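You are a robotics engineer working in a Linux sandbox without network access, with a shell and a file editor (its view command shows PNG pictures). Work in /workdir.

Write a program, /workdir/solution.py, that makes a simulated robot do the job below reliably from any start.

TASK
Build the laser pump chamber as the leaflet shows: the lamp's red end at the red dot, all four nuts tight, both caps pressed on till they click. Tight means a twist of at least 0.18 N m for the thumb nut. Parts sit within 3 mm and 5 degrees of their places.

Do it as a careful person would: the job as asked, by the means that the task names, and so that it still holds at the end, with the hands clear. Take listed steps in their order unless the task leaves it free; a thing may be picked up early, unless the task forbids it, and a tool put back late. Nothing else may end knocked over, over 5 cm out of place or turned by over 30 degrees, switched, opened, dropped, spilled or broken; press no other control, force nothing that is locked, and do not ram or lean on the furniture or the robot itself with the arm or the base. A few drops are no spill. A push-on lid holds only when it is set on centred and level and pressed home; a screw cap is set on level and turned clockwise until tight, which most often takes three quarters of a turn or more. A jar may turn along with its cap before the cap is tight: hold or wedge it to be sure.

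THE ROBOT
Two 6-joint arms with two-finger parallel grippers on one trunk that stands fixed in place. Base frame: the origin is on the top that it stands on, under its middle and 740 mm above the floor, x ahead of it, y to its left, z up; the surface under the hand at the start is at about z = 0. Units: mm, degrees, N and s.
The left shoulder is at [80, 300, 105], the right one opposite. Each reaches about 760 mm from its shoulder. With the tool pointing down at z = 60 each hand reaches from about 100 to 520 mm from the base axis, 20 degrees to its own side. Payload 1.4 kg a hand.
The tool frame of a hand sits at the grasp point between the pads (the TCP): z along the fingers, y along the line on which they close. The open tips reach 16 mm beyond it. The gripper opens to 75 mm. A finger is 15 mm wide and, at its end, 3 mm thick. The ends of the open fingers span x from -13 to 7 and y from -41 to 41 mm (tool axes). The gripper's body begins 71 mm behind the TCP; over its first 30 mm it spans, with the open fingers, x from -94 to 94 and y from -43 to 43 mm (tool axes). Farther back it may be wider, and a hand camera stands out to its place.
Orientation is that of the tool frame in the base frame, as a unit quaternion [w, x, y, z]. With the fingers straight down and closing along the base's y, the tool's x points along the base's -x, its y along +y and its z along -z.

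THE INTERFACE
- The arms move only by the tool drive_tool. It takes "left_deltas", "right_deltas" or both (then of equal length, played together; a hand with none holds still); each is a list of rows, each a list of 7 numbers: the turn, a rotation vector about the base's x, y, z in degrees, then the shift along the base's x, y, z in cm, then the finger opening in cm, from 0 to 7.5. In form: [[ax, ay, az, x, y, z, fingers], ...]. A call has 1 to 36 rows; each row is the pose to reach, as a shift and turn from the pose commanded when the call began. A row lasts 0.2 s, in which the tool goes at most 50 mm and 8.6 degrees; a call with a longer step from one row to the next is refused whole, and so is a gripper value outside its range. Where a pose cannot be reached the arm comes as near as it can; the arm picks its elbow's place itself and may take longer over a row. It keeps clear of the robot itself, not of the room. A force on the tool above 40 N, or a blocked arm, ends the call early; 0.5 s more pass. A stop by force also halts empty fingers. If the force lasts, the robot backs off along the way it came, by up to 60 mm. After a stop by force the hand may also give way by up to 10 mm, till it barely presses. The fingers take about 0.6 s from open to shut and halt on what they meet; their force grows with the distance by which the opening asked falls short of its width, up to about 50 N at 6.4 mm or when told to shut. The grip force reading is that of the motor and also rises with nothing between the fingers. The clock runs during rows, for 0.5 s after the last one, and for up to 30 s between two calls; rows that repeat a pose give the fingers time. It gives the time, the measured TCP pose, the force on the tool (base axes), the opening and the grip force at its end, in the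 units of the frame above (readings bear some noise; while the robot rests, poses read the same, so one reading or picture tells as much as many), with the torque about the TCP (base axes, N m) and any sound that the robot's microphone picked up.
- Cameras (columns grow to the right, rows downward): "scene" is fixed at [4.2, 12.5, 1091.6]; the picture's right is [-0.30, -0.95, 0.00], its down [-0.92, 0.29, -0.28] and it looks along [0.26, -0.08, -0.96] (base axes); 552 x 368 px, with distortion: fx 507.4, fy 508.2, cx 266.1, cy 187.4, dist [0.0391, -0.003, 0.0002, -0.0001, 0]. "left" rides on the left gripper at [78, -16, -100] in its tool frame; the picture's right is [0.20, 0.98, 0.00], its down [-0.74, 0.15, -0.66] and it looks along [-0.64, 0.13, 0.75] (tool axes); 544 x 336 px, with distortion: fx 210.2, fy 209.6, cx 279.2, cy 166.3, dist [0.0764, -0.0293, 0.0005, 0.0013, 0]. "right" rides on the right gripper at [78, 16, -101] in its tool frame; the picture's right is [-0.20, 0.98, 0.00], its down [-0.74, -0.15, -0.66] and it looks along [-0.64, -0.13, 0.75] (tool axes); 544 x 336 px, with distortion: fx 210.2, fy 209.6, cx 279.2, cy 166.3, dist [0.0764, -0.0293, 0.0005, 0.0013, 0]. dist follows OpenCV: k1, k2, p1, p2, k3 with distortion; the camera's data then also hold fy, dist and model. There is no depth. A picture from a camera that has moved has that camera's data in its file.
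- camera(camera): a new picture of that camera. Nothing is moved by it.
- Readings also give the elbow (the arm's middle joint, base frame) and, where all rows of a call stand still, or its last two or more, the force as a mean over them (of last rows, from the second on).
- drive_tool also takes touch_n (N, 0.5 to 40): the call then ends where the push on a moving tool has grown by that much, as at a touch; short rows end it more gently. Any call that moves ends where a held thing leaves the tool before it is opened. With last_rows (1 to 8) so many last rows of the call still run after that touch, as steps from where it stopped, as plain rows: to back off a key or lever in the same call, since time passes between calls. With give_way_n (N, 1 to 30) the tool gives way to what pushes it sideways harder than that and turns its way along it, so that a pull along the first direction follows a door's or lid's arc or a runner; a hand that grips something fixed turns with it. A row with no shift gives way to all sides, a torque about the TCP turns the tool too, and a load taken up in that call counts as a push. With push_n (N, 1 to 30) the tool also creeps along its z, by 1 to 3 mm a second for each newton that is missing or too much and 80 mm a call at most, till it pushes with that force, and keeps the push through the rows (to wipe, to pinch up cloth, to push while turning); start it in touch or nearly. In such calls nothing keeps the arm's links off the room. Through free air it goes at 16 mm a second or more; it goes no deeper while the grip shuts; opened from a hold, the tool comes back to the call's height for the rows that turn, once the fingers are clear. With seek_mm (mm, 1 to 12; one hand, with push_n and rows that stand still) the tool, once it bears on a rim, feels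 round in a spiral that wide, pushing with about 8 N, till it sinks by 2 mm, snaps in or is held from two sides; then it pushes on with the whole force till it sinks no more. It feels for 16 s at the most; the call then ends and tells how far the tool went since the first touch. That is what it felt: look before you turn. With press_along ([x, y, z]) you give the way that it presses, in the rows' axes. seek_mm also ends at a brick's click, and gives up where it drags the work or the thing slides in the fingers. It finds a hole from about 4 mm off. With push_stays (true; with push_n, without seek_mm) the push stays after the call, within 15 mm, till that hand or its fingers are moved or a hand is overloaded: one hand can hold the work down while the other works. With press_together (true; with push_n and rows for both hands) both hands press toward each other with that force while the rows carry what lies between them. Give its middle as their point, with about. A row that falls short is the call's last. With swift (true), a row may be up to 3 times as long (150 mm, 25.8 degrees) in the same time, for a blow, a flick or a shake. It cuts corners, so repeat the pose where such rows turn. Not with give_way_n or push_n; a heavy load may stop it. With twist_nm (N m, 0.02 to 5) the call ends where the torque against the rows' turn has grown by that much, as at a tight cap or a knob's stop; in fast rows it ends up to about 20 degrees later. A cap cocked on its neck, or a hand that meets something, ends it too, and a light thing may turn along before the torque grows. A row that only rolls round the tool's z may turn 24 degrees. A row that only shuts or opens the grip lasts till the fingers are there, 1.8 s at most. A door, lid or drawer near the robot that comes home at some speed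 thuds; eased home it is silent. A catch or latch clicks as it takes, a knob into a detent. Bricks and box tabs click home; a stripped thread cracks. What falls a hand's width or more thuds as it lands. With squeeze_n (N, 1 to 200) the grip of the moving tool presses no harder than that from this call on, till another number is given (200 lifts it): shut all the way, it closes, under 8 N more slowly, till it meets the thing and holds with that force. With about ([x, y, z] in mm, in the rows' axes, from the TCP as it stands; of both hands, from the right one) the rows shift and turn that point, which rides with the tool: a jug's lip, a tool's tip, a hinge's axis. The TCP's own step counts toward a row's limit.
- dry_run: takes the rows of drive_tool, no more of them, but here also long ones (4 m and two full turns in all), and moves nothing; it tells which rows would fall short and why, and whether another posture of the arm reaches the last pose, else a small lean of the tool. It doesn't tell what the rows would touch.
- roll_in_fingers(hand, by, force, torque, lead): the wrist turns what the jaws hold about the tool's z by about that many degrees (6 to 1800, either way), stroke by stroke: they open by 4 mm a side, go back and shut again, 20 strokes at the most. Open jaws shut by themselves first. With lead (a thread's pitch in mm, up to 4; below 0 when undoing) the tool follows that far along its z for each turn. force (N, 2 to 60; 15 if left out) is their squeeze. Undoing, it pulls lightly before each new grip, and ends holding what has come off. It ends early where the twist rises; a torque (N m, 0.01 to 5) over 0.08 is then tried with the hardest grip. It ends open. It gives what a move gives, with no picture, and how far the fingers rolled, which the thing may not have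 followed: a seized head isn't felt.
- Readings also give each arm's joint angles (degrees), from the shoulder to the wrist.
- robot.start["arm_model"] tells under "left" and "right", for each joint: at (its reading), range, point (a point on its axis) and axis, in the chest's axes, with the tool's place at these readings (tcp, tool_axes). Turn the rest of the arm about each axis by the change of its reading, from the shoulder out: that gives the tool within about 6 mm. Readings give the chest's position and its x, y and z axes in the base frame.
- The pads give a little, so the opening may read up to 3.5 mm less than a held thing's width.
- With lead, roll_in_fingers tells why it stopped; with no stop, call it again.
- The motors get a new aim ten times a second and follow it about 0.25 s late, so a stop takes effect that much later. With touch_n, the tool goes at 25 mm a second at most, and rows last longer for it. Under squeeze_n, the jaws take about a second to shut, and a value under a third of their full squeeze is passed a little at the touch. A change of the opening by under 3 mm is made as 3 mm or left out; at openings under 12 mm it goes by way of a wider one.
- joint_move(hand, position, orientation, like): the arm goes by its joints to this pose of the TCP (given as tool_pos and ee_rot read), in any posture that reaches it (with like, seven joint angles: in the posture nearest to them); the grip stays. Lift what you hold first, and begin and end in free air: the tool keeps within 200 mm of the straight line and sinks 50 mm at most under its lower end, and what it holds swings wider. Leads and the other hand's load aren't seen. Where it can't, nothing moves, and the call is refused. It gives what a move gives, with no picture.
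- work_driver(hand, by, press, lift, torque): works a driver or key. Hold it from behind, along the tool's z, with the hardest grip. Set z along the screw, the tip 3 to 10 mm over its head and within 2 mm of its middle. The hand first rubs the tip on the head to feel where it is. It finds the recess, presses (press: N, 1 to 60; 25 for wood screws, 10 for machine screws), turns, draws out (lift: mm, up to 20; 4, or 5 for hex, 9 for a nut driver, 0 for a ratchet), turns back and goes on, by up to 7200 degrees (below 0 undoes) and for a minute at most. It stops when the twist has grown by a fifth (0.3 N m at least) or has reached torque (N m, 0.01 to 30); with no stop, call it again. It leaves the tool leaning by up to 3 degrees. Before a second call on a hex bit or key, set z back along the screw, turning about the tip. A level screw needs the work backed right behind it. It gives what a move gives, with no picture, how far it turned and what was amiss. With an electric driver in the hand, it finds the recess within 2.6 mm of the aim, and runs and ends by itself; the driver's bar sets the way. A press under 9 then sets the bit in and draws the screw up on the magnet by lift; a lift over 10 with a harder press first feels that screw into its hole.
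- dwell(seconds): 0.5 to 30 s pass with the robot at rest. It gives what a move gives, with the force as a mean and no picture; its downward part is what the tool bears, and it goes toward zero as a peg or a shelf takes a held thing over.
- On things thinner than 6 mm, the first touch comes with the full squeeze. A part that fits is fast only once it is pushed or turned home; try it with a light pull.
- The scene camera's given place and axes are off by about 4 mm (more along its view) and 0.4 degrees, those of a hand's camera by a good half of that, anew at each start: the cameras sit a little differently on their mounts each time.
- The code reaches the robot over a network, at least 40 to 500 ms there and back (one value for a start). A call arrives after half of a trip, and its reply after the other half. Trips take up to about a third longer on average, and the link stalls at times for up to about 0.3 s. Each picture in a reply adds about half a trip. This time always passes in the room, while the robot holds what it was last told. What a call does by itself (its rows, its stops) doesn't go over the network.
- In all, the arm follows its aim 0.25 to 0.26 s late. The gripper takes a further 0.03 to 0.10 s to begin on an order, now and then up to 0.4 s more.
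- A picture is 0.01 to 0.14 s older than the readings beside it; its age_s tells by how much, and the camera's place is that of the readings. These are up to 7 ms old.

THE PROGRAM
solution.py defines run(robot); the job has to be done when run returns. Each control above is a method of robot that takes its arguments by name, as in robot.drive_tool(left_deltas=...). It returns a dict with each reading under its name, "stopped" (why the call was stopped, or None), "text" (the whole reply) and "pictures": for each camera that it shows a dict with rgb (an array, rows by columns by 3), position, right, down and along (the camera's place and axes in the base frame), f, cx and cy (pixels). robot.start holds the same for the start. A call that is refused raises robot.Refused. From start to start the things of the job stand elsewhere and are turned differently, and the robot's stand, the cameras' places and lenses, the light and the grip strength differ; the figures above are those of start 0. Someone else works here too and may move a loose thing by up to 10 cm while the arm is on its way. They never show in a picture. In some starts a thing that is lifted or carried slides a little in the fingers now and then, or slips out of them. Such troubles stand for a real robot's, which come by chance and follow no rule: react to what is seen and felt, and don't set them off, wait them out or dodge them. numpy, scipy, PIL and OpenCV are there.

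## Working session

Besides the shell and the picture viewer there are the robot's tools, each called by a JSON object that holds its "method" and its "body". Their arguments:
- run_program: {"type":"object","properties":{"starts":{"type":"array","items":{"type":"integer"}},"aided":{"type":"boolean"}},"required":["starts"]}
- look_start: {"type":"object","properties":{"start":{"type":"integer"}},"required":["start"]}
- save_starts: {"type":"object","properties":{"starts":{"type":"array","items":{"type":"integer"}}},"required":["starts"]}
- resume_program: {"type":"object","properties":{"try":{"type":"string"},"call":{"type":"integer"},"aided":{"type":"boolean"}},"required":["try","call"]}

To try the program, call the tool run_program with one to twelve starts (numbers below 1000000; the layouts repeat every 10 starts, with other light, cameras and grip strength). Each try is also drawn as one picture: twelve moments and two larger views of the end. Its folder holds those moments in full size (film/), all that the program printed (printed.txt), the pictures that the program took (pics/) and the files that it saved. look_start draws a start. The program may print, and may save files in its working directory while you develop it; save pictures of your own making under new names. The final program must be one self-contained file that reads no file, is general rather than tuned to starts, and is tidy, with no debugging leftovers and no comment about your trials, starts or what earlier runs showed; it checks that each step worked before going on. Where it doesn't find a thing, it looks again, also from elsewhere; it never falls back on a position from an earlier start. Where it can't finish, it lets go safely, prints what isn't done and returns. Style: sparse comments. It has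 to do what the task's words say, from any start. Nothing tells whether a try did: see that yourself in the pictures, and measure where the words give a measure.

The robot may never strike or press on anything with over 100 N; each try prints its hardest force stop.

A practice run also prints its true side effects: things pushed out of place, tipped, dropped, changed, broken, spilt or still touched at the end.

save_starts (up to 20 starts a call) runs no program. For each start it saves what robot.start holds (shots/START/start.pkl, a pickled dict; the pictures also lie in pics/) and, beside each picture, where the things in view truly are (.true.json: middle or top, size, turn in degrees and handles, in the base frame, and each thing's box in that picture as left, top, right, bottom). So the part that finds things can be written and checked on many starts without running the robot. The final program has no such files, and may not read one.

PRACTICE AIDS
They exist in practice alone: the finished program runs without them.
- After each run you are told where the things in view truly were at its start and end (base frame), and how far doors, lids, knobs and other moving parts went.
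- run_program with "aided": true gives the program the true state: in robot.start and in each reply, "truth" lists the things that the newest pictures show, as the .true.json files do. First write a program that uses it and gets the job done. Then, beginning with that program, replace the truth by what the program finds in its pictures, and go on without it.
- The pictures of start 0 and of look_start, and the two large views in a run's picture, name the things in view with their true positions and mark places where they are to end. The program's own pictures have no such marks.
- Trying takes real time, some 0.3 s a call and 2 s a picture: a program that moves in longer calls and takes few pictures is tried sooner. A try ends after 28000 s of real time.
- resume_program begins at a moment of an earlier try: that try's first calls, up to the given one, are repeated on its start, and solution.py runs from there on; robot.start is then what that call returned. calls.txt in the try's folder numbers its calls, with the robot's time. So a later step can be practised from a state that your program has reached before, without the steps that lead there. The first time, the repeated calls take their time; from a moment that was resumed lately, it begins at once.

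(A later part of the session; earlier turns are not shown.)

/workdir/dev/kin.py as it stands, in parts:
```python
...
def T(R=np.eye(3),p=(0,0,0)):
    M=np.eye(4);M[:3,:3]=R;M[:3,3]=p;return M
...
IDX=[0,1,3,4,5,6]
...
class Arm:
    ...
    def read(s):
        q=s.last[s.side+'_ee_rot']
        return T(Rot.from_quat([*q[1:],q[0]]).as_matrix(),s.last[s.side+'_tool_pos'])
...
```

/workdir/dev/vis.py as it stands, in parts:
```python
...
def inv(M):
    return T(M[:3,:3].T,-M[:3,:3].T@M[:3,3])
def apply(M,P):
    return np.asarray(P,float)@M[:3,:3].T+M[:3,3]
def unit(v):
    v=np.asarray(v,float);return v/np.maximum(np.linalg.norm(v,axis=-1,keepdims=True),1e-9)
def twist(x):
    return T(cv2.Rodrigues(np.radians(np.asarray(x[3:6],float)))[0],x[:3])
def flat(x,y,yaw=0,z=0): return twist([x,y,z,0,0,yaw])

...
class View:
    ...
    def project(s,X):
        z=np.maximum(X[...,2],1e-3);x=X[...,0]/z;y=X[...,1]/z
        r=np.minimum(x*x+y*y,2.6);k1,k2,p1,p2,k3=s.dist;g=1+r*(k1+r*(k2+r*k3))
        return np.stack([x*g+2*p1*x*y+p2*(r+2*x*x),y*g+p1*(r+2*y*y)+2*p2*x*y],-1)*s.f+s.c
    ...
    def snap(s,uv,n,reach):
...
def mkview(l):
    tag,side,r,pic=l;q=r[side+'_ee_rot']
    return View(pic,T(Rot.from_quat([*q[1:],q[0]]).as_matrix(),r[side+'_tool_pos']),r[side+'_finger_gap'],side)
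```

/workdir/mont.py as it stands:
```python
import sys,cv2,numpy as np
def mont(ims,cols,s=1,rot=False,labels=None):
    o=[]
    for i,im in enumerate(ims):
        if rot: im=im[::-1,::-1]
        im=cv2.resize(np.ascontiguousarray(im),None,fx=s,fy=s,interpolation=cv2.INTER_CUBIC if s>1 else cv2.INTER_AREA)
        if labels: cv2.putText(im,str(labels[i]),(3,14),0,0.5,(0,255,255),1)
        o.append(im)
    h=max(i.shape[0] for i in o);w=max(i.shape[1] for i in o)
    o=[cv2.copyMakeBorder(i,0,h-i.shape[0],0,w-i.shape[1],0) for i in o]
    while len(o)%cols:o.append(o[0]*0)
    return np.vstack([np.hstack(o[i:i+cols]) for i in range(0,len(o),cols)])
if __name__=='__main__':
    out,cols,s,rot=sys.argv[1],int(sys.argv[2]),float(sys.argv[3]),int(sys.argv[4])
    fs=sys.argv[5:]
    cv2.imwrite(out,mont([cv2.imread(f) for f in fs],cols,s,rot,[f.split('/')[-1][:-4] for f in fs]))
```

View /workdir/v/a.png

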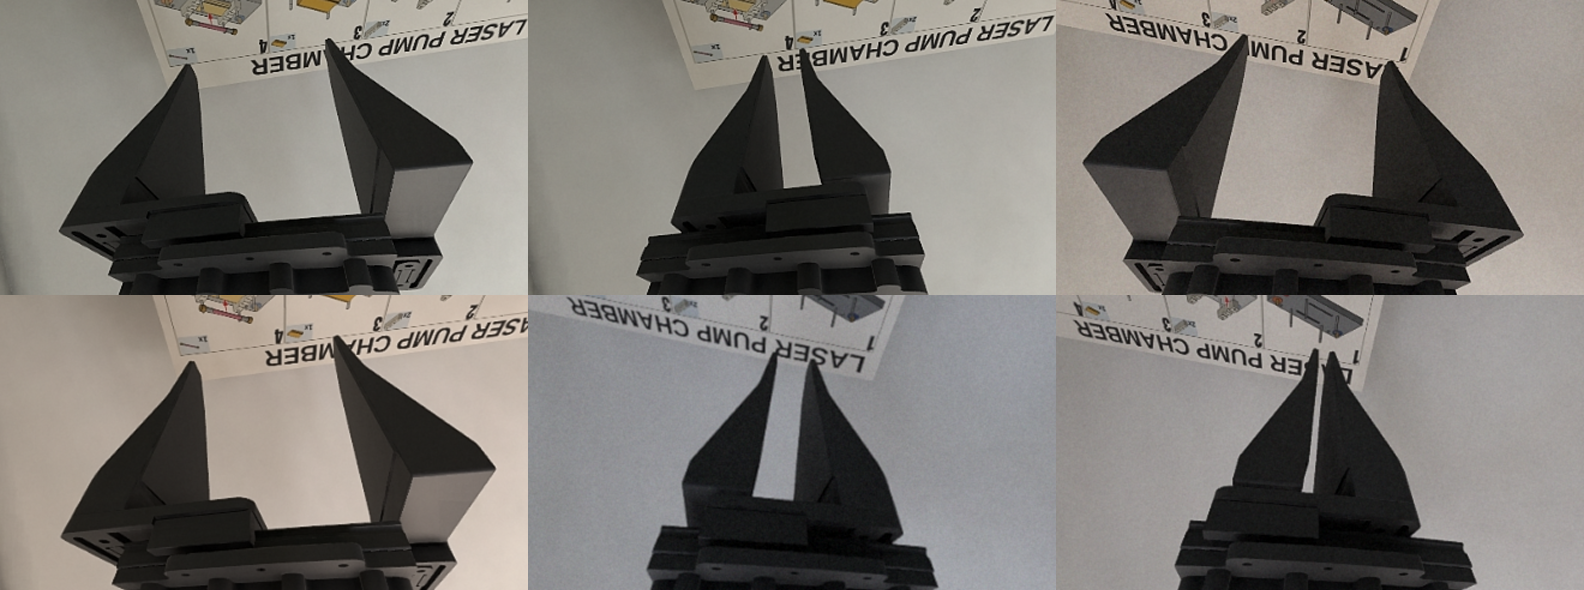

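```bash
cd /workdir; cat > /tmp/t.py <<'E'
import sys;sys.path.insert(0,'/workdir/dev');sys.path.insert(0,'/workdir')
from vis import *
import pickle
from mont import mont
np.set_printoptions(suppress=True,linewidth=200)
S=[0,1,2,3,4,5,6,17,18,19]
L={s:pickle.load(open(f'runs/005_start{s}/log.pkl','rb'))[1] for s in S}
MOUNT=T(Rot.from_matrix([[-.2030,-.7390,-.6425],[.9792,-.1532,-.1332],[.0011,-.6561,.7547]]).as_matrix(),(78,16,-100))
def mount(side):
    if side=='right':return MOUNT
    return np.diag([1,-1,1,1.])@MOUNT@np.diag([-1,1,1,1.])
V=np.array([(7,2.5,16),(7,6,0),(7,22.5,-48),(7,22.5,-60),(2,0,16),(-7,0,12),(-17,0,-1),(-45,0,-40),(7,0,16),(7,0,0),(7,2,-48),(-1,0,-71)],float)
def pts(V,side,gap):
    m=1 if side=='right' else -1;P=[];D=[]
    for f in (-1,1):
        segs=[(0,1,6),(1,2,14),(2,3,4),(8,0,1)]
        if f<0 or gap>50:segs+=[(4,5,2),(5,6,5),(6,7,10)]
        elif gap<25:segs+=[(8,9,5),(9,10,10)]
        for a,b,n in segs:
            A,B=[(V[i]+[0,gap/2,0])*[1,f*m,1] for i in (a,b)]
            for t in (np.arange(n)+.8)/(n+.6):P.append(A+(B-A)*t);D.append(unit(B-A))
    return np.array(P),np.array(D)
cams=[(s,side) for s in S for side in ('right','left')]
views={c:[mkview(l) for l in L[c[0]] if l[0]=='gap' and l[1]==c[1]] for c in cams}
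X={c:np.zeros(6) for c in cams}
def M(c,x):return inv(T(p=x[:3])@mount(c[1])@twist([0,0,0,*x[3:]]))
def meas(v,c,reach):
    P,D=pts(V,c[1],v.gap);uv=v.project(apply(M(c,X[c]),P));t=unit(v.project(apply(M(c,X[c]),P+.2*D))-uv);n=np.c_[-t[:,1],t[:,0]]
    off,w=v.snap(uv,n,reach);return P,uv,n,off,w
for c in cams:
    best=[];v=views[c][0];v.img=v.img;P,D=pts(V,c[1],75)
    g=cv2.GaussianBlur(v.img.mean(2),(0,0),1.5);G=np.hypot(cv2.Sobel(g,-1,1,0),cv2.Sobel(g,-1,0,1))
    for d in np.mgrid[-6:6.1:1,-6:6.1:1,-6:6.1:1].reshape(3,-1).T:
        uv=v.project(apply(inv(T(p=d)@mount(c[1])),P)).round().astype(int);best.append((G[uv[:,1],uv[:,0]].mean(),d))
    X[c][:3]=max(best,key=lambda b:b[0])[1]
nv=V.size
for reach in (5,4,3,3,2,2,2):
    H=np.zeros((nv+6*len(cams),)*2);g=np.zeros(len(H));rs=[]
    for j,c in enumerate(cams):
        for v in views[c]:
            P,uv,n,off,w=meas(v,c,reach);J=np.zeros((len(P),len(H)))
            for a in range(nv):
                V2=V.copy();V2.flat[a]+=1e-3;J[:,a]=((v.project(apply(M(c,X[c]),pts(V2,c[1],v.gap)[0]))-uv)*n).sum(1)/1e-3
            for a in range(6):J[:,nv+6*j+a]=((v.project(apply(M(c,X[c]+np.eye(6)[a]*1e-3),P))-uv)*n).sum(1)/1e-3
            ww=w/(1+(off/(reach/3))**2)**2/.09;H+=J.T@(J*ww[:,None]);g+=J.T@(ww*off);rs.append(off[w>.5])
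    sg=np.r_[[.5]*nv,[2,2,2,.25,.25,.25]*len(cams)];x0=np.r_[np.zeros(nv),np.concatenate([X[c] for c in cams])]
    d=np.linalg.solve(H+np.diag(sg**-2),g-x0/sg**2);V+=d[:nv].reshape(-1,3)
    for j,c in enumerate(cams):X[c]+=d[nv+6*j:nv+6*j+6]
    print(reach,np.median(np.abs(np.concatenate(rs))))
print(V.round(2));A=np.array([X[c] for c in cams]);print(A.round(1)[:8],A.mean(0).round(2),A.std(0).round(2),A[::2].mean(0).round(2),A[1::2].mean(0).round(2),X[(18,'right')].round(1),X[(18,'left')].round(1))
ims=[]
for c,k in (((18,'right'),0),((17,'left'),3)):
    v=views[c][k];im=cv2.resize(v.rgb[...,::-1],None,fx=4,fy=4,interpolation=cv2.INTER_CUBIC)
    for p in meas(v,c,2)[1]:cv2.circle(im,tuple(((p+.5)*4-.5).round().astype(int).tolist()),2,(255,0,255),-1)
    ims.append(im[440:1140,400:2000])
cv2.imwrite('v/a.png',np.vstack(ims))
pickle.dump((V,X),open('/tmp/fing.pkl','wb'))
E
time python3 /tmp/t.py
```

```text
5 0.8007683753967285
4 0.21623171865940094
3 0.08569975197315216
3 0.07916635274887085
2 0.07486259192228317
2 0.07399679720401764
2 0.07363521307706833
[[  6.13   2.88  15.8 ]
 [  6.45   7.49 -11.45]
 [  6.27  23.26 -48.98]
 [  3.99  25.2  -59.8 ]
 [  1.72   0.26  16.42]
 [ -4.62   0.1   15.94]
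 [-17.46   0.14   1.88]
 [-51.33   2.44 -35.22]
 [  6.38   0.1   15.78]
 [  7.12   0.22   0.69]
 [  6.04   3.08 -47.93]
 [ -1.     0.   -71.  ]]
[[-0.3  0.1  1.2 -0.1  0.2 -0. ]
 [ 0.9  2.2  0.7 -0.1 -0.3  0.2]
 [ 4.9  2.8 -2.8  0.1  0.2  0. ]
 [-1.   2.4  1.3  0.1 -0.1 -0. ]
 [-1.8  0.   0.9 -0.   0.1 -0. ]
 [-1.9 -2.2  2.6 -0.   0.1  0. ]
 [ 2.5 -0.6 -1.  -0.   0.2 -0.2]
 [ 0.1  0.3  2.8  0.2 -0.   0.1]] [ 0.8   0.58 -0.17  0.02  0.05  0.03] [2.4  1.62 2.11 0.1  0.14 0.12] [ 1.5   1.2  -1.14  0.01  0.15 -0.01] [ 0.1  -0.04  0.8   0.03 -0.05  0.08] [-0.3  3.5 -2.6 -0.   0.1  0.2] [-2.9  1.3 -0.2 -0.1 -0.1  0. ]
real	0m21.819s
user	0m40.617s
sys	0m0.300s
```

View /workdir/v/a.png

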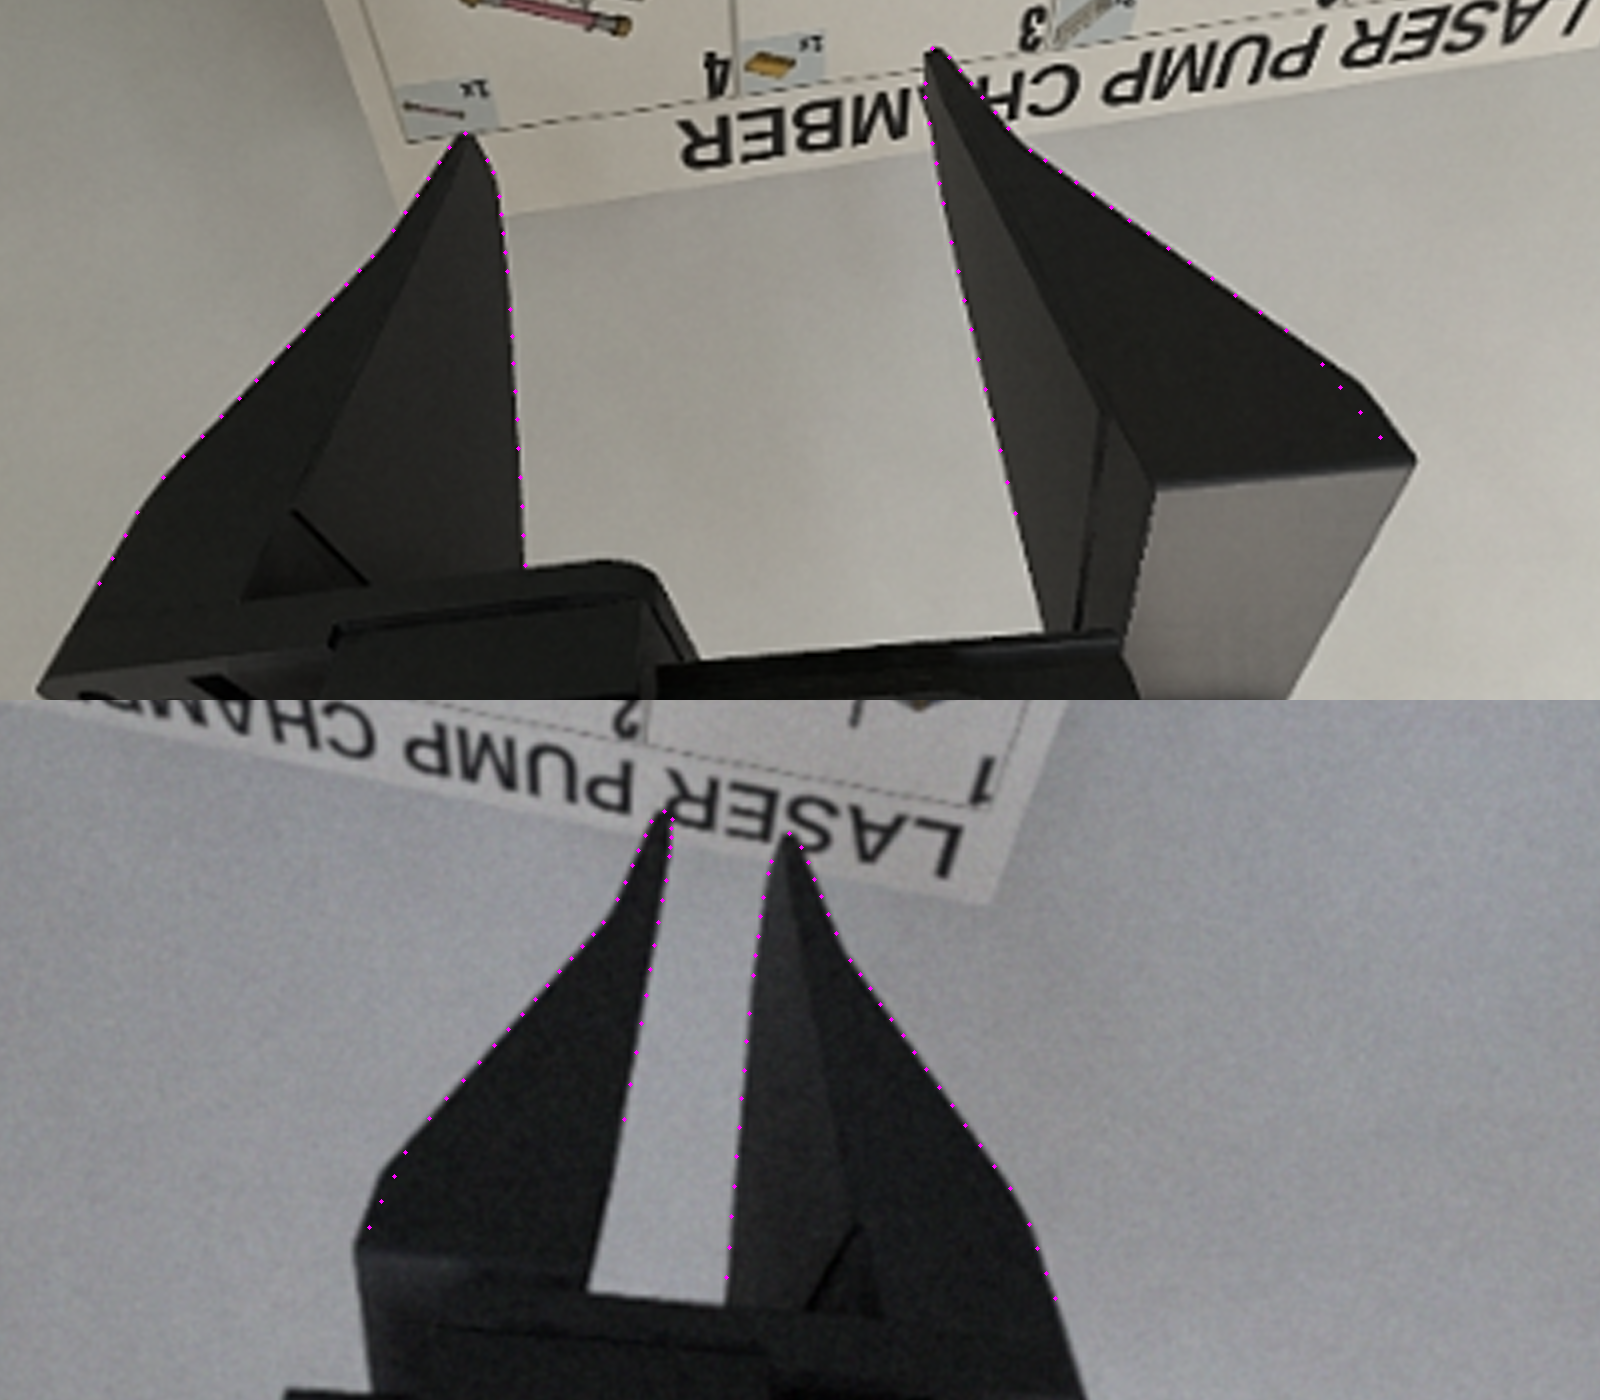

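```bash
cd /workdir
cat > dev/p1_geom.py <<'E'
"""Assembles the laser pump chamber with two arms, guided by their hand cameras.

Every part has an edge model that is fitted to the pictures. The base plate serves as the
reference from which the errors of the arms' own pose readings are learnt.
"""
import itertools
import math

import cv2
import numpy as np
from scipy.optimize import least_squares
from scipy.spatial import ConvexHull
from scipy.spatial.transform import Rotation

UP = np.array([0.0, 0.0, 1.0])
DOWN = np.diag([-1.0, 1.0, -1.0, 1.0])


# ---------------------------------------------------------------- frames

def frame(rot=np.eye(3), pos=(0, 0, 0)):
    m = np.eye(4)
    m[:3, :3], m[:3, 3] = rot, pos
    return m


def turn(degrees):
    return cv2.Rodrigues(np.radians(np.asarray(degrees, float)))[0]


def angles(rot):
    return Rotation.from_matrix(rot).as_rotvec(degrees=True)


def twist(x):
    return frame(turn(x[3:6]), x[:3])


def at(x, y, z=0.0, yaw=0.0):
    return twist([x, y, z, 0, 0, yaw])


def nudge(m, x):
    """Shifts a frame by x[:3] and turns it about its own origin by x[3:], in the outer axes."""
    return frame(turn(x[3:6]) @ m[:3, :3], m[:3, 3] + x[:3])


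def offset(a, b):
    """The nudge that takes frame a to frame b."""
    return np.r_[b[:3, 3] - a[:3, 3], angles(b[:3, :3] @ a[:3, :3].T)]


def raised(m, dz):
    return at(0, 0, dz) @ m


def inv(m):
    return frame(m[:3, :3].T, -m[:3, :3].T @ m[:3, 3])


def apply(m, points):
    return np.asarray(points, float) @ m[:3, :3].T + m[:3, 3]


def unit(v):
    v = np.asarray(v, float)
    return v / np.maximum(np.linalg.norm(v, axis=-1, keepdims=True), 1e-9)


def norm(v):
    return float(np.linalg.norm(v))


def yaw_of(m):
    return math.degrees(math.atan2(-m[0, 1], m[1, 1]))


def tool_pose(x, y, z, yaw=0.0, pitch=0.0):
    """Fingers down; yaw 0 closes along y, and pitch swings the tips away from the camera."""
    return at(x, y, z, yaw) @ twist([0, 0, 0, 0, -pitch, 0]) @ DOWN


# ---------------------------------------------------------------- shapes

class Shape:
    """Sampled edges for fitting, and convex solids for occlusion and clearance."""

    def __init__(self, step=3.0):
        self.step = step
        self.samples = np.zeros((0, 12))  # point, tangent, normals of the two faces
        self.tubes, self.solids = [], []
        self.corners = np.zeros((0, 3))

    def line(self, a, b, n1, n2, trim=1.0):
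        a, b = np.array(a, float), np.array(b, float)
        length = norm(b - a)
        if length > 2 * trim + 0.2:
            n = max(1, round(length / self.step))
            ts = (trim + (length - 2 * trim) * (np.arange(n) + 0.5) / n) / length
            self.samples = np.vstack([self.samples] + [np.r_[a + (b - a) * t, unit(b - a), n1, n2] for t in ts])
        return self

    def ring(self, centre, radius, n, axis=UP, rim=False):
        spokes = self.spokes(axis, n)
        rows = [np.r_[centre + radius * e, np.cross(axis, e), axis, e if rim else axis] for e in spokes]
        self.samples = np.vstack([self.samples] + rows)
        return self

    @staticmethod
    def spokes(axis, n):
        u = unit(np.cross(axis, [0.3, 0.5, 0.81]))
        t = np.arange(n) * 2 * math.pi / n
        return np.outer(np.cos(t), u) + np.outer(np.sin(t), np.cross(axis, u))

    def solid(self, points):
        points = np.array(points, float)
        self.solids.append((np.unique(ConvexHull(points).equations.round(4), axis=0), points))
        self.corners = np.vstack([self.corners, points])
        return self

    def block(self, lo, hi):
        return self.solid(list(itertools.product(*zip(lo, hi))))

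    def cylinder(self, a, b, radius, ends=(True, True), n=20, opaque=True):
        a, b = np.array(a, float), np.array(b, float)
        axis = unit(b - a)
        for end, sign, shown in zip((a, b), (-1, 1), ends):
            if shown:
                self.ring(end, radius, n, sign * axis, rim=True)
        self.tubes.append((a + axis, b - axis, radius, max(2, round(norm(b - a) / self.step))))
        if opaque:
            self.solid([end + radius * e for end in (a, b) for e in self.spokes(axis, 12)])
        return self

    def prism(self, profile, half, smooth=()):
        """Edges of an (x, z) profile, given anticlockwise, drawn out along y."""
        points = np.array([(x, 0, z) for x, z in profile], float)
        along = unit(np.roll(points, -1, 0) - points)
        normals = np.c_[along[:, 2], np.zeros(len(points)), -along[:, 0]]
        y = np.array([0, 1.0, 0])
        for i, p in enumerate(points):
            j = (i + 1) % len(points)
            if i not in smooth:
                self.line(p - half * y, p + half * y, normals[i - 1], normals[i])
            for s in (-1, 1):
                self.line(p + s * half * y, points[j] + s * half * y, normals[i], s * y,
                          0 if i in smooth or j in smooth else 1)
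        return self

    def box(self, x, y, z0, z1):
        return self.prism([(-x, z0), (x, z0), (x, z1), (-x, z1)], y).block((-x, -y, z0), (x, y, z1))

    def edges(self, eye):
        """Points and tangents of the edges that can be seen from eye."""
        s = self.samples
        to_eye = unit(eye - s[:, :3])
        s = s[np.maximum((to_eye * s[:, 6:9]).sum(1), (to_eye * s[:, 9:]).sum(1)) > 0.08]
        points, tangents = [s[:, :3]], [s[:, 3:6]]
        for a, b, radius, n in self.tubes:
            axis = unit(b - a)
            out = eye - a - axis * ((eye - a) @ axis)
            k = radius / max(norm(out), 1e-6)
            for side in (-1, 1) if k < 0.9 else ():
                rim = radius * (unit(out) * k + side * np.cross(axis, unit(out)) * math.sqrt(1 - k * k))
                points.append(a + rim + np.outer((np.arange(n) + 0.5) / n, b - a))
                tangents.append(np.tile(axis, (n, 1)))
        points, tangents = np.vstack(points), np.vstack(tangents)
        seen = ~self.hides(eye, points, -0.35)
        return points[seen], tangents[seen]

    def hides(self, eye, points, grow):
        hidden = np.zeros(len(points), bool)
        for planes, _ in self.solids:
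            rate = (points - eye) @ planes[:, :3].T
            t = (grow - planes[:, :3] @ eye - planes[:, 3]) / np.where(np.abs(rate) < 1e-9, 1e-9, rate)
            enter, leave = np.where(rate < 0, t, 0).max(1), np.where(rate >= 0, t, 1).min(1)
            hidden |= np.maximum(enter, 0) < np.minimum(leave, 1)
        return hidden

    def distance(self, points):
        return min((points @ planes[:, :3].T + planes[:, 3]).max(1).min() for planes, _ in self.solids)


# Base frame: the middle of the plate's top. Parts stand on their origin; tubes lie through theirs.
PLATE, STUD_TOP, PORT_TOP = 20.2, 59.2, 14.0
STUDS = [(36, -54), (-36, 54), (36, 54), (-36, -54)]
SPOTS = {'blue': (30, 107, 0), 'orange': (30, -107, 0), 'red': (-13, -107, 0)}


def base_shape():
    s = Shape(4).block((-54.5, -124.5, -PLATE), (54.5, 124.5, -1.25))
    for e in (-1, 1):
        s.line((54.5 * e, -124.5, -1.25), (54.5 * e, 124.5, -1.25), (e, 0, 0), UP)
        s.line((-54.5, 124.5 * e, -1.25), (54.5, 124.5 * e, -1.25), (0, e, 0), UP)
        s.ring((30, 107 * e, 0), 13.85, 28).ring((44, 85 * e, 0), 1.65, 8)
        s.cylinder((30, 107 * e, 0), (30, 107 * e, 13.8), 3.9, (False, True), 12)
    for x, y in STUDS:
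        s.cylinder((x, y, 0), (x, y, STUD_TOP - 1), 2.95, (False, False))
        s.ring((x, y, STUD_TOP), 1.9, 10, rim=True)
    return s.ring(SPOTS['red'], 7.87, 24)


def bar_shape(height, notched_top):
    level, sign = (height, -1) if notched_top else (0, 1)
    notches = [(c - 6.5 * math.cos(t), level + sign * 6.5 * math.sin(t))
               for c in (-13, 13) for t in np.linspace(0, math.pi, 7)]
    if notched_top:
        profile, first = [(-46, 0), (46, 0), (46, height)] + notches[::-1] + [(-46, height)], 4
    else:
        profile, first = [(-46, 0)] + notches + [(46, 0), (46, height), (-46, height)], 2
    s = Shape(2.5).prism(profile, 9, [first + i + j for i in (0, 7) for j in range(5)])
    s.block((-46, -9, 0 if notched_top else 6.5), (46, 9, height - 6.5 if notched_top else height))
    for a, b in ((-46, -19.5), (-6.5, 6.5), (19.5, 46)):
        s.block((a, -9, 0), (b, 9, height))
    return s.ring((-36, 0, height), 3.5, 14).ring((36, 0, height), 3.5, 14)


def cover_shape():
    s = Shape(3).box(48, 66, 0, 7.8).box(6.6, 21.6, 7.8, 25.3)
    for x, y in STUDS:
        s.ring((x, y, 7.8), 3.7, 14)
    for e in (-1, 1):
        label = [(22 * e, -30.1, 7.8), (34.1 * e, -30.1, 7.8), (34.1 * e, 30.1, 7.8), (22 * e, 30.1, 7.8)]
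        for i in range(4):
            s.line(label[i - 1], label[i], UP, UP)
    return s


def flat_shape():
    trough = [(20.7 * t, 8.7 + 5.4 * t * t) for t in np.linspace(1, -1, 7)]
    s = Shape(3).prism([(-27, 0), (27, 0), (27, 10), (20.7, 10)] + trough + [(-20.7, 10), (-27, 10)], 44, range(5, 10))
    for e in (-1, 1):
        s.block((20.7 * e, -44, 0), (27 * e, 44, 10))
        s.solid([(x * e, y, z) for x, z in ((0, 0), (0, 8.2), (20.7, 13), (20.7, 0)) for y in (-44, 44)])
    return s


def arch_shape():
    inner = [(-21.4, 0), (-21.4, 14), (-18.4, 21.2), (-11.3, 24.2)]
    outer = [(27, 0), (27, 26.7), (23.6, 30.4)]
    profile = inner + [(-x, z) for x, z in inner[::-1]] + outer + [(-x, z) for x, z in outer[::-1]]
    s = Shape(3).prism(profile, 44, range(1, 7))
    s.solid([(x * e, y, z) for e in (-1, 1) for x, z in [(27, 24.2)] + outer[1:] for y in (-44, 44)])
    return s.block((21.4, -44, 0), (27, 44, 24.2)).block((-21.4, -44, 0), (-27, 44, 24.2))


def tube_shape(half, core):
    s = Shape(2.5)
    for e in (-1, 1):
        s.cylinder((0, 64.7 * e, 0), (0, half * e, 0), 8.45)
        s.cylinder((0, 42.6 * e, 0), (0, 64.7 * e, 0), 5.95, (True, False))
    return s.cylinder((0, -42.6, 0), (0, 42.6, 0), core, (False, False))


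def finger_edges(gap):
    """The outline of both fingers as a hand camera sees it while they are wide open."""
    s = Shape(2.5)
    outline = [(6.27, 23.26, -48.98), (6.45, 7.49, -11.45), (6.13, 2.88, 15.8), (6.38, 0.1, 15.78), None,
               (1.72, 0.26, 16.42), (-4.62, 0.1, 15.94), (-17.46, 0.14, 1.88), (-47.9, 2.2, -31.5)]
    for e in (-1, 1):
        for a, b in zip(outline, outline[1:]):
            if a and b:
                s.line(*((np.array([a, b]) + [0, gap / 2, 0]) * [1, e, 1]), (1, 0, 0), (1, 0, 0), 0.8)
    return s


def hand_solids(gap):
    """Convex pieces of the gripper, in the tool frame."""
    levels = [(16.2, -4.8, 3), (-10, -28.5, 7.5), (-52, -66, 25.5), (-71, -66, 25.5)]
    pieces = [[(x, e * (gap / 2 + y), z) for z, back, thick in pair for x in (back, 6.8) for y in (0, thick)]
              for e in (-1, 1) for pair in zip(levels, levels[1:])]
    pieces.append(list(itertools.product((-80, 14), (-56, 56), (-68, -130))))
    return np.array(pieces, float)


def hand_points(gap):
    """Points all over the gripper and its camera, for clearance checks."""
    camera = np.array([list(itertools.product((60, 105), (-42, 42), (-78, -125)))], float)
    u, v, w = (g.reshape(-1, 1) for g in np.meshgrid(*(np.linspace(0, 1, n) for n in (6, 7, 4)), indexing='ij'))
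    weights = np.hstack([a * b * c for a in (1 - u, u) for b in (1 - v, v) for c in (1 - w, w)])
    return (weights @ np.vstack([hand_solids(gap), camera])).reshape(-1, 3)
E
cat > dev/p2_vis.py <<'E'


# ---------------------------------------------------------------- pictures

class View:
    """One picture of a hand camera. Frames given to its methods are in the camera's axes."""

    def __init__(self, picture):
        self.image = picture['rgb'].astype(np.float32)
        self.focal = np.array([picture['f'], picture.get('fy', picture['f'])])
        self.centre = np.array([picture['cx'], picture['cy']])
        self.dist = np.array(picture.get('dist', np.zeros(5)), float)
        self.free = np.zeros(self.image.shape[:2], bool)
        self.free[3:-3, 3:-3] = True
        self.pose = None

    def project(self, points):
        z = np.maximum(points[..., 2], 1e-3)
        x, y = points[..., 0] / z, points[..., 1] / z
        r = np.minimum(x * x + y * y, 2.6)
        k1, k2, p1, p2, k3 = self.dist
        g = 1 + r * (k1 + r * (k2 + r * k3))
        return np.stack([x * g + 2 * p1 * x * y + p2 * (r + 2 * x * x),
                         y * g + p1 * (r + 2 * y * y) + 2 * p2 * x * y], -1) * self.focal + self.centre

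    def on_level(self, pixels, z):
        """Where the rays through these pixels meet a level plane, in the world."""
        k = np.array([[self.focal[0], 0, self.centre[0]], [0, self.focal[1], self.centre[1]], [0, 0, 1]])
        flat = cv2.undistortPoints(np.array(pixels, float).reshape(-1, 1, 2), k, self.dist).reshape(-1, 2)
        rays = np.c_[flat, np.ones(len(flat))] @ self.pose[:3, :3].T
        return self.pose[:3, 3] + rays * ((z - self.pose[2, 3]) / np.minimum(rays[:, 2:], -1e-3))

    def lookup(self, layer, pixels):
        h, w = self.free.shape
        i = np.clip(pixels.round(), 0, [w - 1, h - 1]).astype(int)
        return layer[i[..., 1], i[..., 0]]

    def silhouette(self, pieces, m, grow=0):
        mask = np.zeros(self.free.shape, np.uint8)
        for points in pieces:
            points = apply(m, points)
            if points[:, 2].max() > 10:
                points[:, 2] = np.maximum(points[:, 2], 10)
                hull = cv2.convexHull((8 * self.project(points).clip(-3000, 3000)).astype(np.int32))
                cv2.fillConvexPoly(mask, hull, 1, shift=3)
        return (cv2.dilate(mask, np.ones((2 * grow + 1,) * 2, np.uint8)) if grow else mask) > 0

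    def outline(self, shape, m, others=()):
        """The shape's visible edge points, their pixels and their normals in the picture."""
        points, tangents = shape.edges(inv(m)[:3, 3])
        seen = apply(m, points)
        pixels = self.project(seen)
        step = self.project(apply(m, points + 0.2 * tangents)) - pixels
        ok = self.lookup(self.free, pixels) & (seen[:, 2] > 15)
        ok &= np.linalg.norm(step, axis=1) * seen[:, 2] > 0.05 * self.focal[0]
        for other, pose in others:
            back = inv(pose)
            ok[ok] = ~other.hides(back[:3, 3], apply(back, seen[ok]), -0.1)
        step = unit(step[ok])
        return points[ok], pixels[ok], np.c_[-step[:, 1], step[:, 0]]

    def snap(self, pixels, normals, reach):
        """Distance along each normal to the likeliest image edge, and a weight for it."""
        k = np.arange(-reach - 1.5, reach + 1.6, 0.5)
        grid = pixels[:, None] + normals[:, None] * k[:, None]
        along = np.c_[normals[:, 1], -normals[:, 0]][:, None]
        line = sum(cv2.remap(self.image, (grid + a * along).astype(np.float32), None, cv2.INTER_CUBIC,
                             borderMode=cv2.BORDER_REPLICATE) for a in (-1.2, 0, 1.2)) / 3
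        slope = np.linalg.norm(line[:, 3:-1] + line[:, 4:] - line[:, :-4] - line[:, 1:-3], axis=2) / 2
        before, mid, after, k = slope[:, :-2], slope[:, 1:-1], slope[:, 2:], k[3:-3]
        score = ((mid >= before) & (mid > after)) * mid / (mid + 25) * np.exp(-0.5 * (k / (0.7 * reach)) ** 2)
        rows, i = np.arange(len(pixels)), score.argmax(1)
        a, b, c = before[rows, i], mid[rows, i], after[rows, i]
        found = score.max(1) > 0
        return found * (k[i] + 0.25 * (a - c) / np.minimum(a - 2 * b + c, -1e-6)), found * b * b / (b * b + 144)

    def fit(self, items, sigma, reaches=(5, 3, 2, 2), start=None):
        """Finds the parameters x, near zero by sigma, that lay the models' edges on the picture's.

        items(x) gives (shape, frame, fitted) for each model; those not fitted only hide others.
        Returns x and the share of the edge points that match.
        """
        sigma = np.array(sigma, float)
        x = np.zeros(len(sigma)) if start is None else np.array(start, float)
        share = 0.0
        for reach in reaches:
            now = items(x)
            varied = [items(x + d) for d in 0.01 * np.eye(len(x))]
            rows = []
            for i, (shape, m, fitted) in enumerate(now):
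                if fitted:
                    points, pixels, normals = self.outline(shape, m, [o[:2] for o in now[:i] + now[i + 1:]])
                    if len(points):
                        moved = np.array([self.project(apply(v[i][1], points)) - pixels for v in varied])
                        rows.append((100 * (moved * normals).sum(2).T, *self.snap(pixels, normals, reach)))
            if sum(len(r[0]) for r in rows) < 12:
                return x, 0.0
            jac, error, weight = (np.concatenate(a) for a in zip(*rows))
            step = np.zeros(len(x))
            for scale in np.geomspace(reach / 2, max(0.45, reach / 5), 5):
                w = weight / (1 + ((error - jac @ step) / scale) ** 2) ** 2 / 0.36
                step = np.linalg.solve(jac.T @ (jac * w[:, None]) + np.diag(sigma ** -2),
                                       jac.T @ (w * error) - x / sigma ** 2)
            x = x + step
            share = float((weight * np.exp(-0.5 * ((error - jac @ step) / 0.7) ** 2)).mean())
        return x, share
E
cat > /tmp/t.py <<'E'
import sys;sys.path.insert(0,'/workdir/dev');sys.path.insert(0,'/workdir')
exec(open('dev/p1_geom.py').read()+open('dev/p2_vis.py').read())
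from kin import Kin,IDX
import pickle,time
from mont import mont
np.set_printoptions(suppress=True,linewidth=200)
S=[0,1,2,3,4,5,6,17,18,19]
V0,X0=pickle.load(open('/tmp/fing.pkl','rb'))
base=base_shape();fe=finger_edges(75);out={};rng=np.random.default_rng(0)
for s in S:
    st,log=pickle.load(open(f'runs/005_start{s}/log.pkl','rb'))
    for side in ('right','left'):
        LL=[l for l in log if l[1]==side and l[0]!='gap']
        def tool(r):q=r[side+'_ee_rot'];return frame(Rotation.from_quat([*q[1:],q[0]]).as_matrix(),r[side+'_tool_pos'])
        def cam(p):return frame(Rotation.from_matrix(np.array([p['right'],p['down'],p['along']]).T).as_matrix(),p['position'])
        m=np.mean([inv(tool(l[2]))@cam(l[3]) for l in LL],0);m=frame(Rotation.from_matrix(m[:3,:3]).as_matrix(),m[:3,3])
        v=View(dict(LL[0][3],rgb=np.mean([l[3]['rgb'] for l in LL[:7]],0)))
        f=lambda x:[(fe,inv(nudge(m,x)),True)]
        best=max((v.fit(f,[2.5]*3+[.15]*3,(10,6,4,3,2,2),[a,b,c,0,0,0]) for a,b,c in [(0,0,0)]+list(itertools.product((-2.5,2.5),repeat=3))),key=lambda r:r[1])
        M=nudge(m,best[0]);print(s,side,round(best[1],2),(M[:3,3]-[78,16 if side=='right' else -16,-100]-X0[(s,side)][:3]).round(2),end=' ')
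        e=np.zeros(6);res=[]
        for k,l in enumerate([l for l in LL if l[0]=='base']+[l for l in LL if l[0]=='table'][2:3]):
            v=View(l[3]);v.free&=~v.silhouette(hand_solids(75),inv(M),3);t=tool(l[2]);B=at(336,0,PLATE)
            f=lambda x:[(base,inv(nudge(t,x)@M)@B,True)]
            c=[]
            for j in range(150 if k==0 else 25):
                c.append(v.fit(f,[12,12,8,4,4,4],(14,10,7,5,3,2),e+rng.normal(size=6)*([7,7,4,2.2,2.2,2.2] if k==0 else [3,3,2,.7,.7,.7])))
                if c[-1][1]>.72:break
            x,g=max(c,key=lambda r:r[1])
            x,g=v.fit(f,[12,12,8,4,4,4],(3,2,2),x)
            if k==0:e=x
            res.append((np.array(l[2][side+'_joint angles'])[IDX],t,inv(B)@nudge(t,x),g));print(round(g,2),end=' ')
        print(e.round(1));out[s,side]=(M,res)
pickle.dump(out,open('/tmp/cal.pkl','wb'))
E
time python3 /tmp/t.py
```

```text
0 right 0.95 [-0.23  0.49 -0.25] 0.81 0.79 0.85 0.84 0.8 0.83 0.84 [ 3.8 -1.7 -1.1 -2.  -0.8  2.2]
0 left 0.88 [-0.38 -0.48 -0.28] 0.69 0.73 0.63 0.65 0.63 0.7 0.63 [ 6.4 13.4 -0.   3.   3.5 -1.6]
1 right 0.95 [0.08 0.16 0.01] 0.26 0.32 0.27 0.28 0.3 0.26 0.28 [ 13.8 -11.9  10.3   1.6   7.2   2.3]
1 left 0.91 [-0.   -0.37 -0.02] 0.24 0.33 0.25 0.25 0.36 0.25 0.31 [24.8  7.3 -5.6  2.9  8.   2.6]
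2 right 0.95 [-0.04  0.15 -0.13] 0.25 0.37 0.32 0.33 0.32 0.34 0.42 [-0.4 18.6 -5.7 -1.5 -4.6  3.4]
2 left 0.93 [ 0.04  0.09 -0.27] 0.22 0.34 0.33 0.29 0.4 0.27 0.69 [12.8  3.8  6.2  3.8  4.7  2.1]
3 right 0.95 [-0.06  0.3  -0.11] 0.81 0.76 0.81 0.84 0.8 0.81 0.85 [ 3.6 -3.9  0.7 -0.2  1.6 -0.1]
3 left 0.93 [ 0.07 -0.26 -0.01] 0.75 0.84 0.73 0.74 0.67 0.8 0.75 [ 4.5  6.4 -1.7  2.3  1.6  0.4]
4 right 0.96 [ 0.2  -0.25 -0.14] 0.27 0.35 0.33 0.29 0.35 0.26 0.28 [15.4 -6.  14.1  2.   8.1  2.5]
4 left 0.95 [ 0.23 -0.12 -0.07] 0.24 0.33 0.31 0.29 0.37 0.28 0.29 [12.2  9.   4.5  0.1  6.3  0.5]
5 right 0.95 [ 0.11  0.11 -0.12] 0.31 0.41 0.37 0.48 0.38 0.36 0.42 [ 1.4 18.1 -3.2 -0.4 -0.6 -0.7]
5 left 0.94 [ 0.21 -0.06 -0.08] 0.22 0.28 0.25 0.28 0.35 0.26 0.29 [12.9  5.7  3.9  1.3  5.8 -0. ]
6 right 0.94 [-0.44  0.38  0.25] 0.76 0.75 0.79 0.81 0.76 0.79 0.82 [ 2.8 -0.8 -1.8 -1.1 -0.  -1.1]
6 left 0.92 [-0.31 -0.04  0.06] 0.71 0.77 0.68 0.68 0.63 0.73 0.66 [ 5.5 10.1 -0.2  2.9  1.8 -0.6]
17 right 0.91 [-0.1   0.78 -0.18] 0.75 0.74 0.77 0.78 0.77 0.75 0.79 [ 4.6 -3.5 -0.8 -0.8  1.1 -3.3]
17 left 0.93 [-0.05 -0.17 -0.29] 0.73 0.81 0.7 0.72 0.67 0.75 0.73 [ 0.2 -5.   0.8 -1.5 -1.2  1.8]
18 right 0.95 [ 0.01  0.2  -0.25] 0.82 0.79 0.87 0.85 0.8 0.82 0.86 [ 4.   0.1 -1.4 -2.4 -1.5  1. ]
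18 left 0.96 [ 0.02  0.02 -0.24] 0.83 0.88 0.76 0.79 0.68 0.83 0.8 [ 3.7 -1.6 -0.7  1.4 -1.5  2.1]
19 right 0.93 [ 0.2   0.1  -0.02] 0.8 0.75 0.81 0.81 0.8 0.8 0.83 [ 4.7 -5.  -2.1 -1.5  1.9  2.2]
19 left 0.95 [ 0.13 -0.34  0.01] 0.77 0.84 0.77 0.78 0.67 0.81 0.79 [ 0.9 -2.8  0.  -0.4 -0.9 -3. ]
real	1m15.611s
user	1m15.252s
sys	0m0.219s
```

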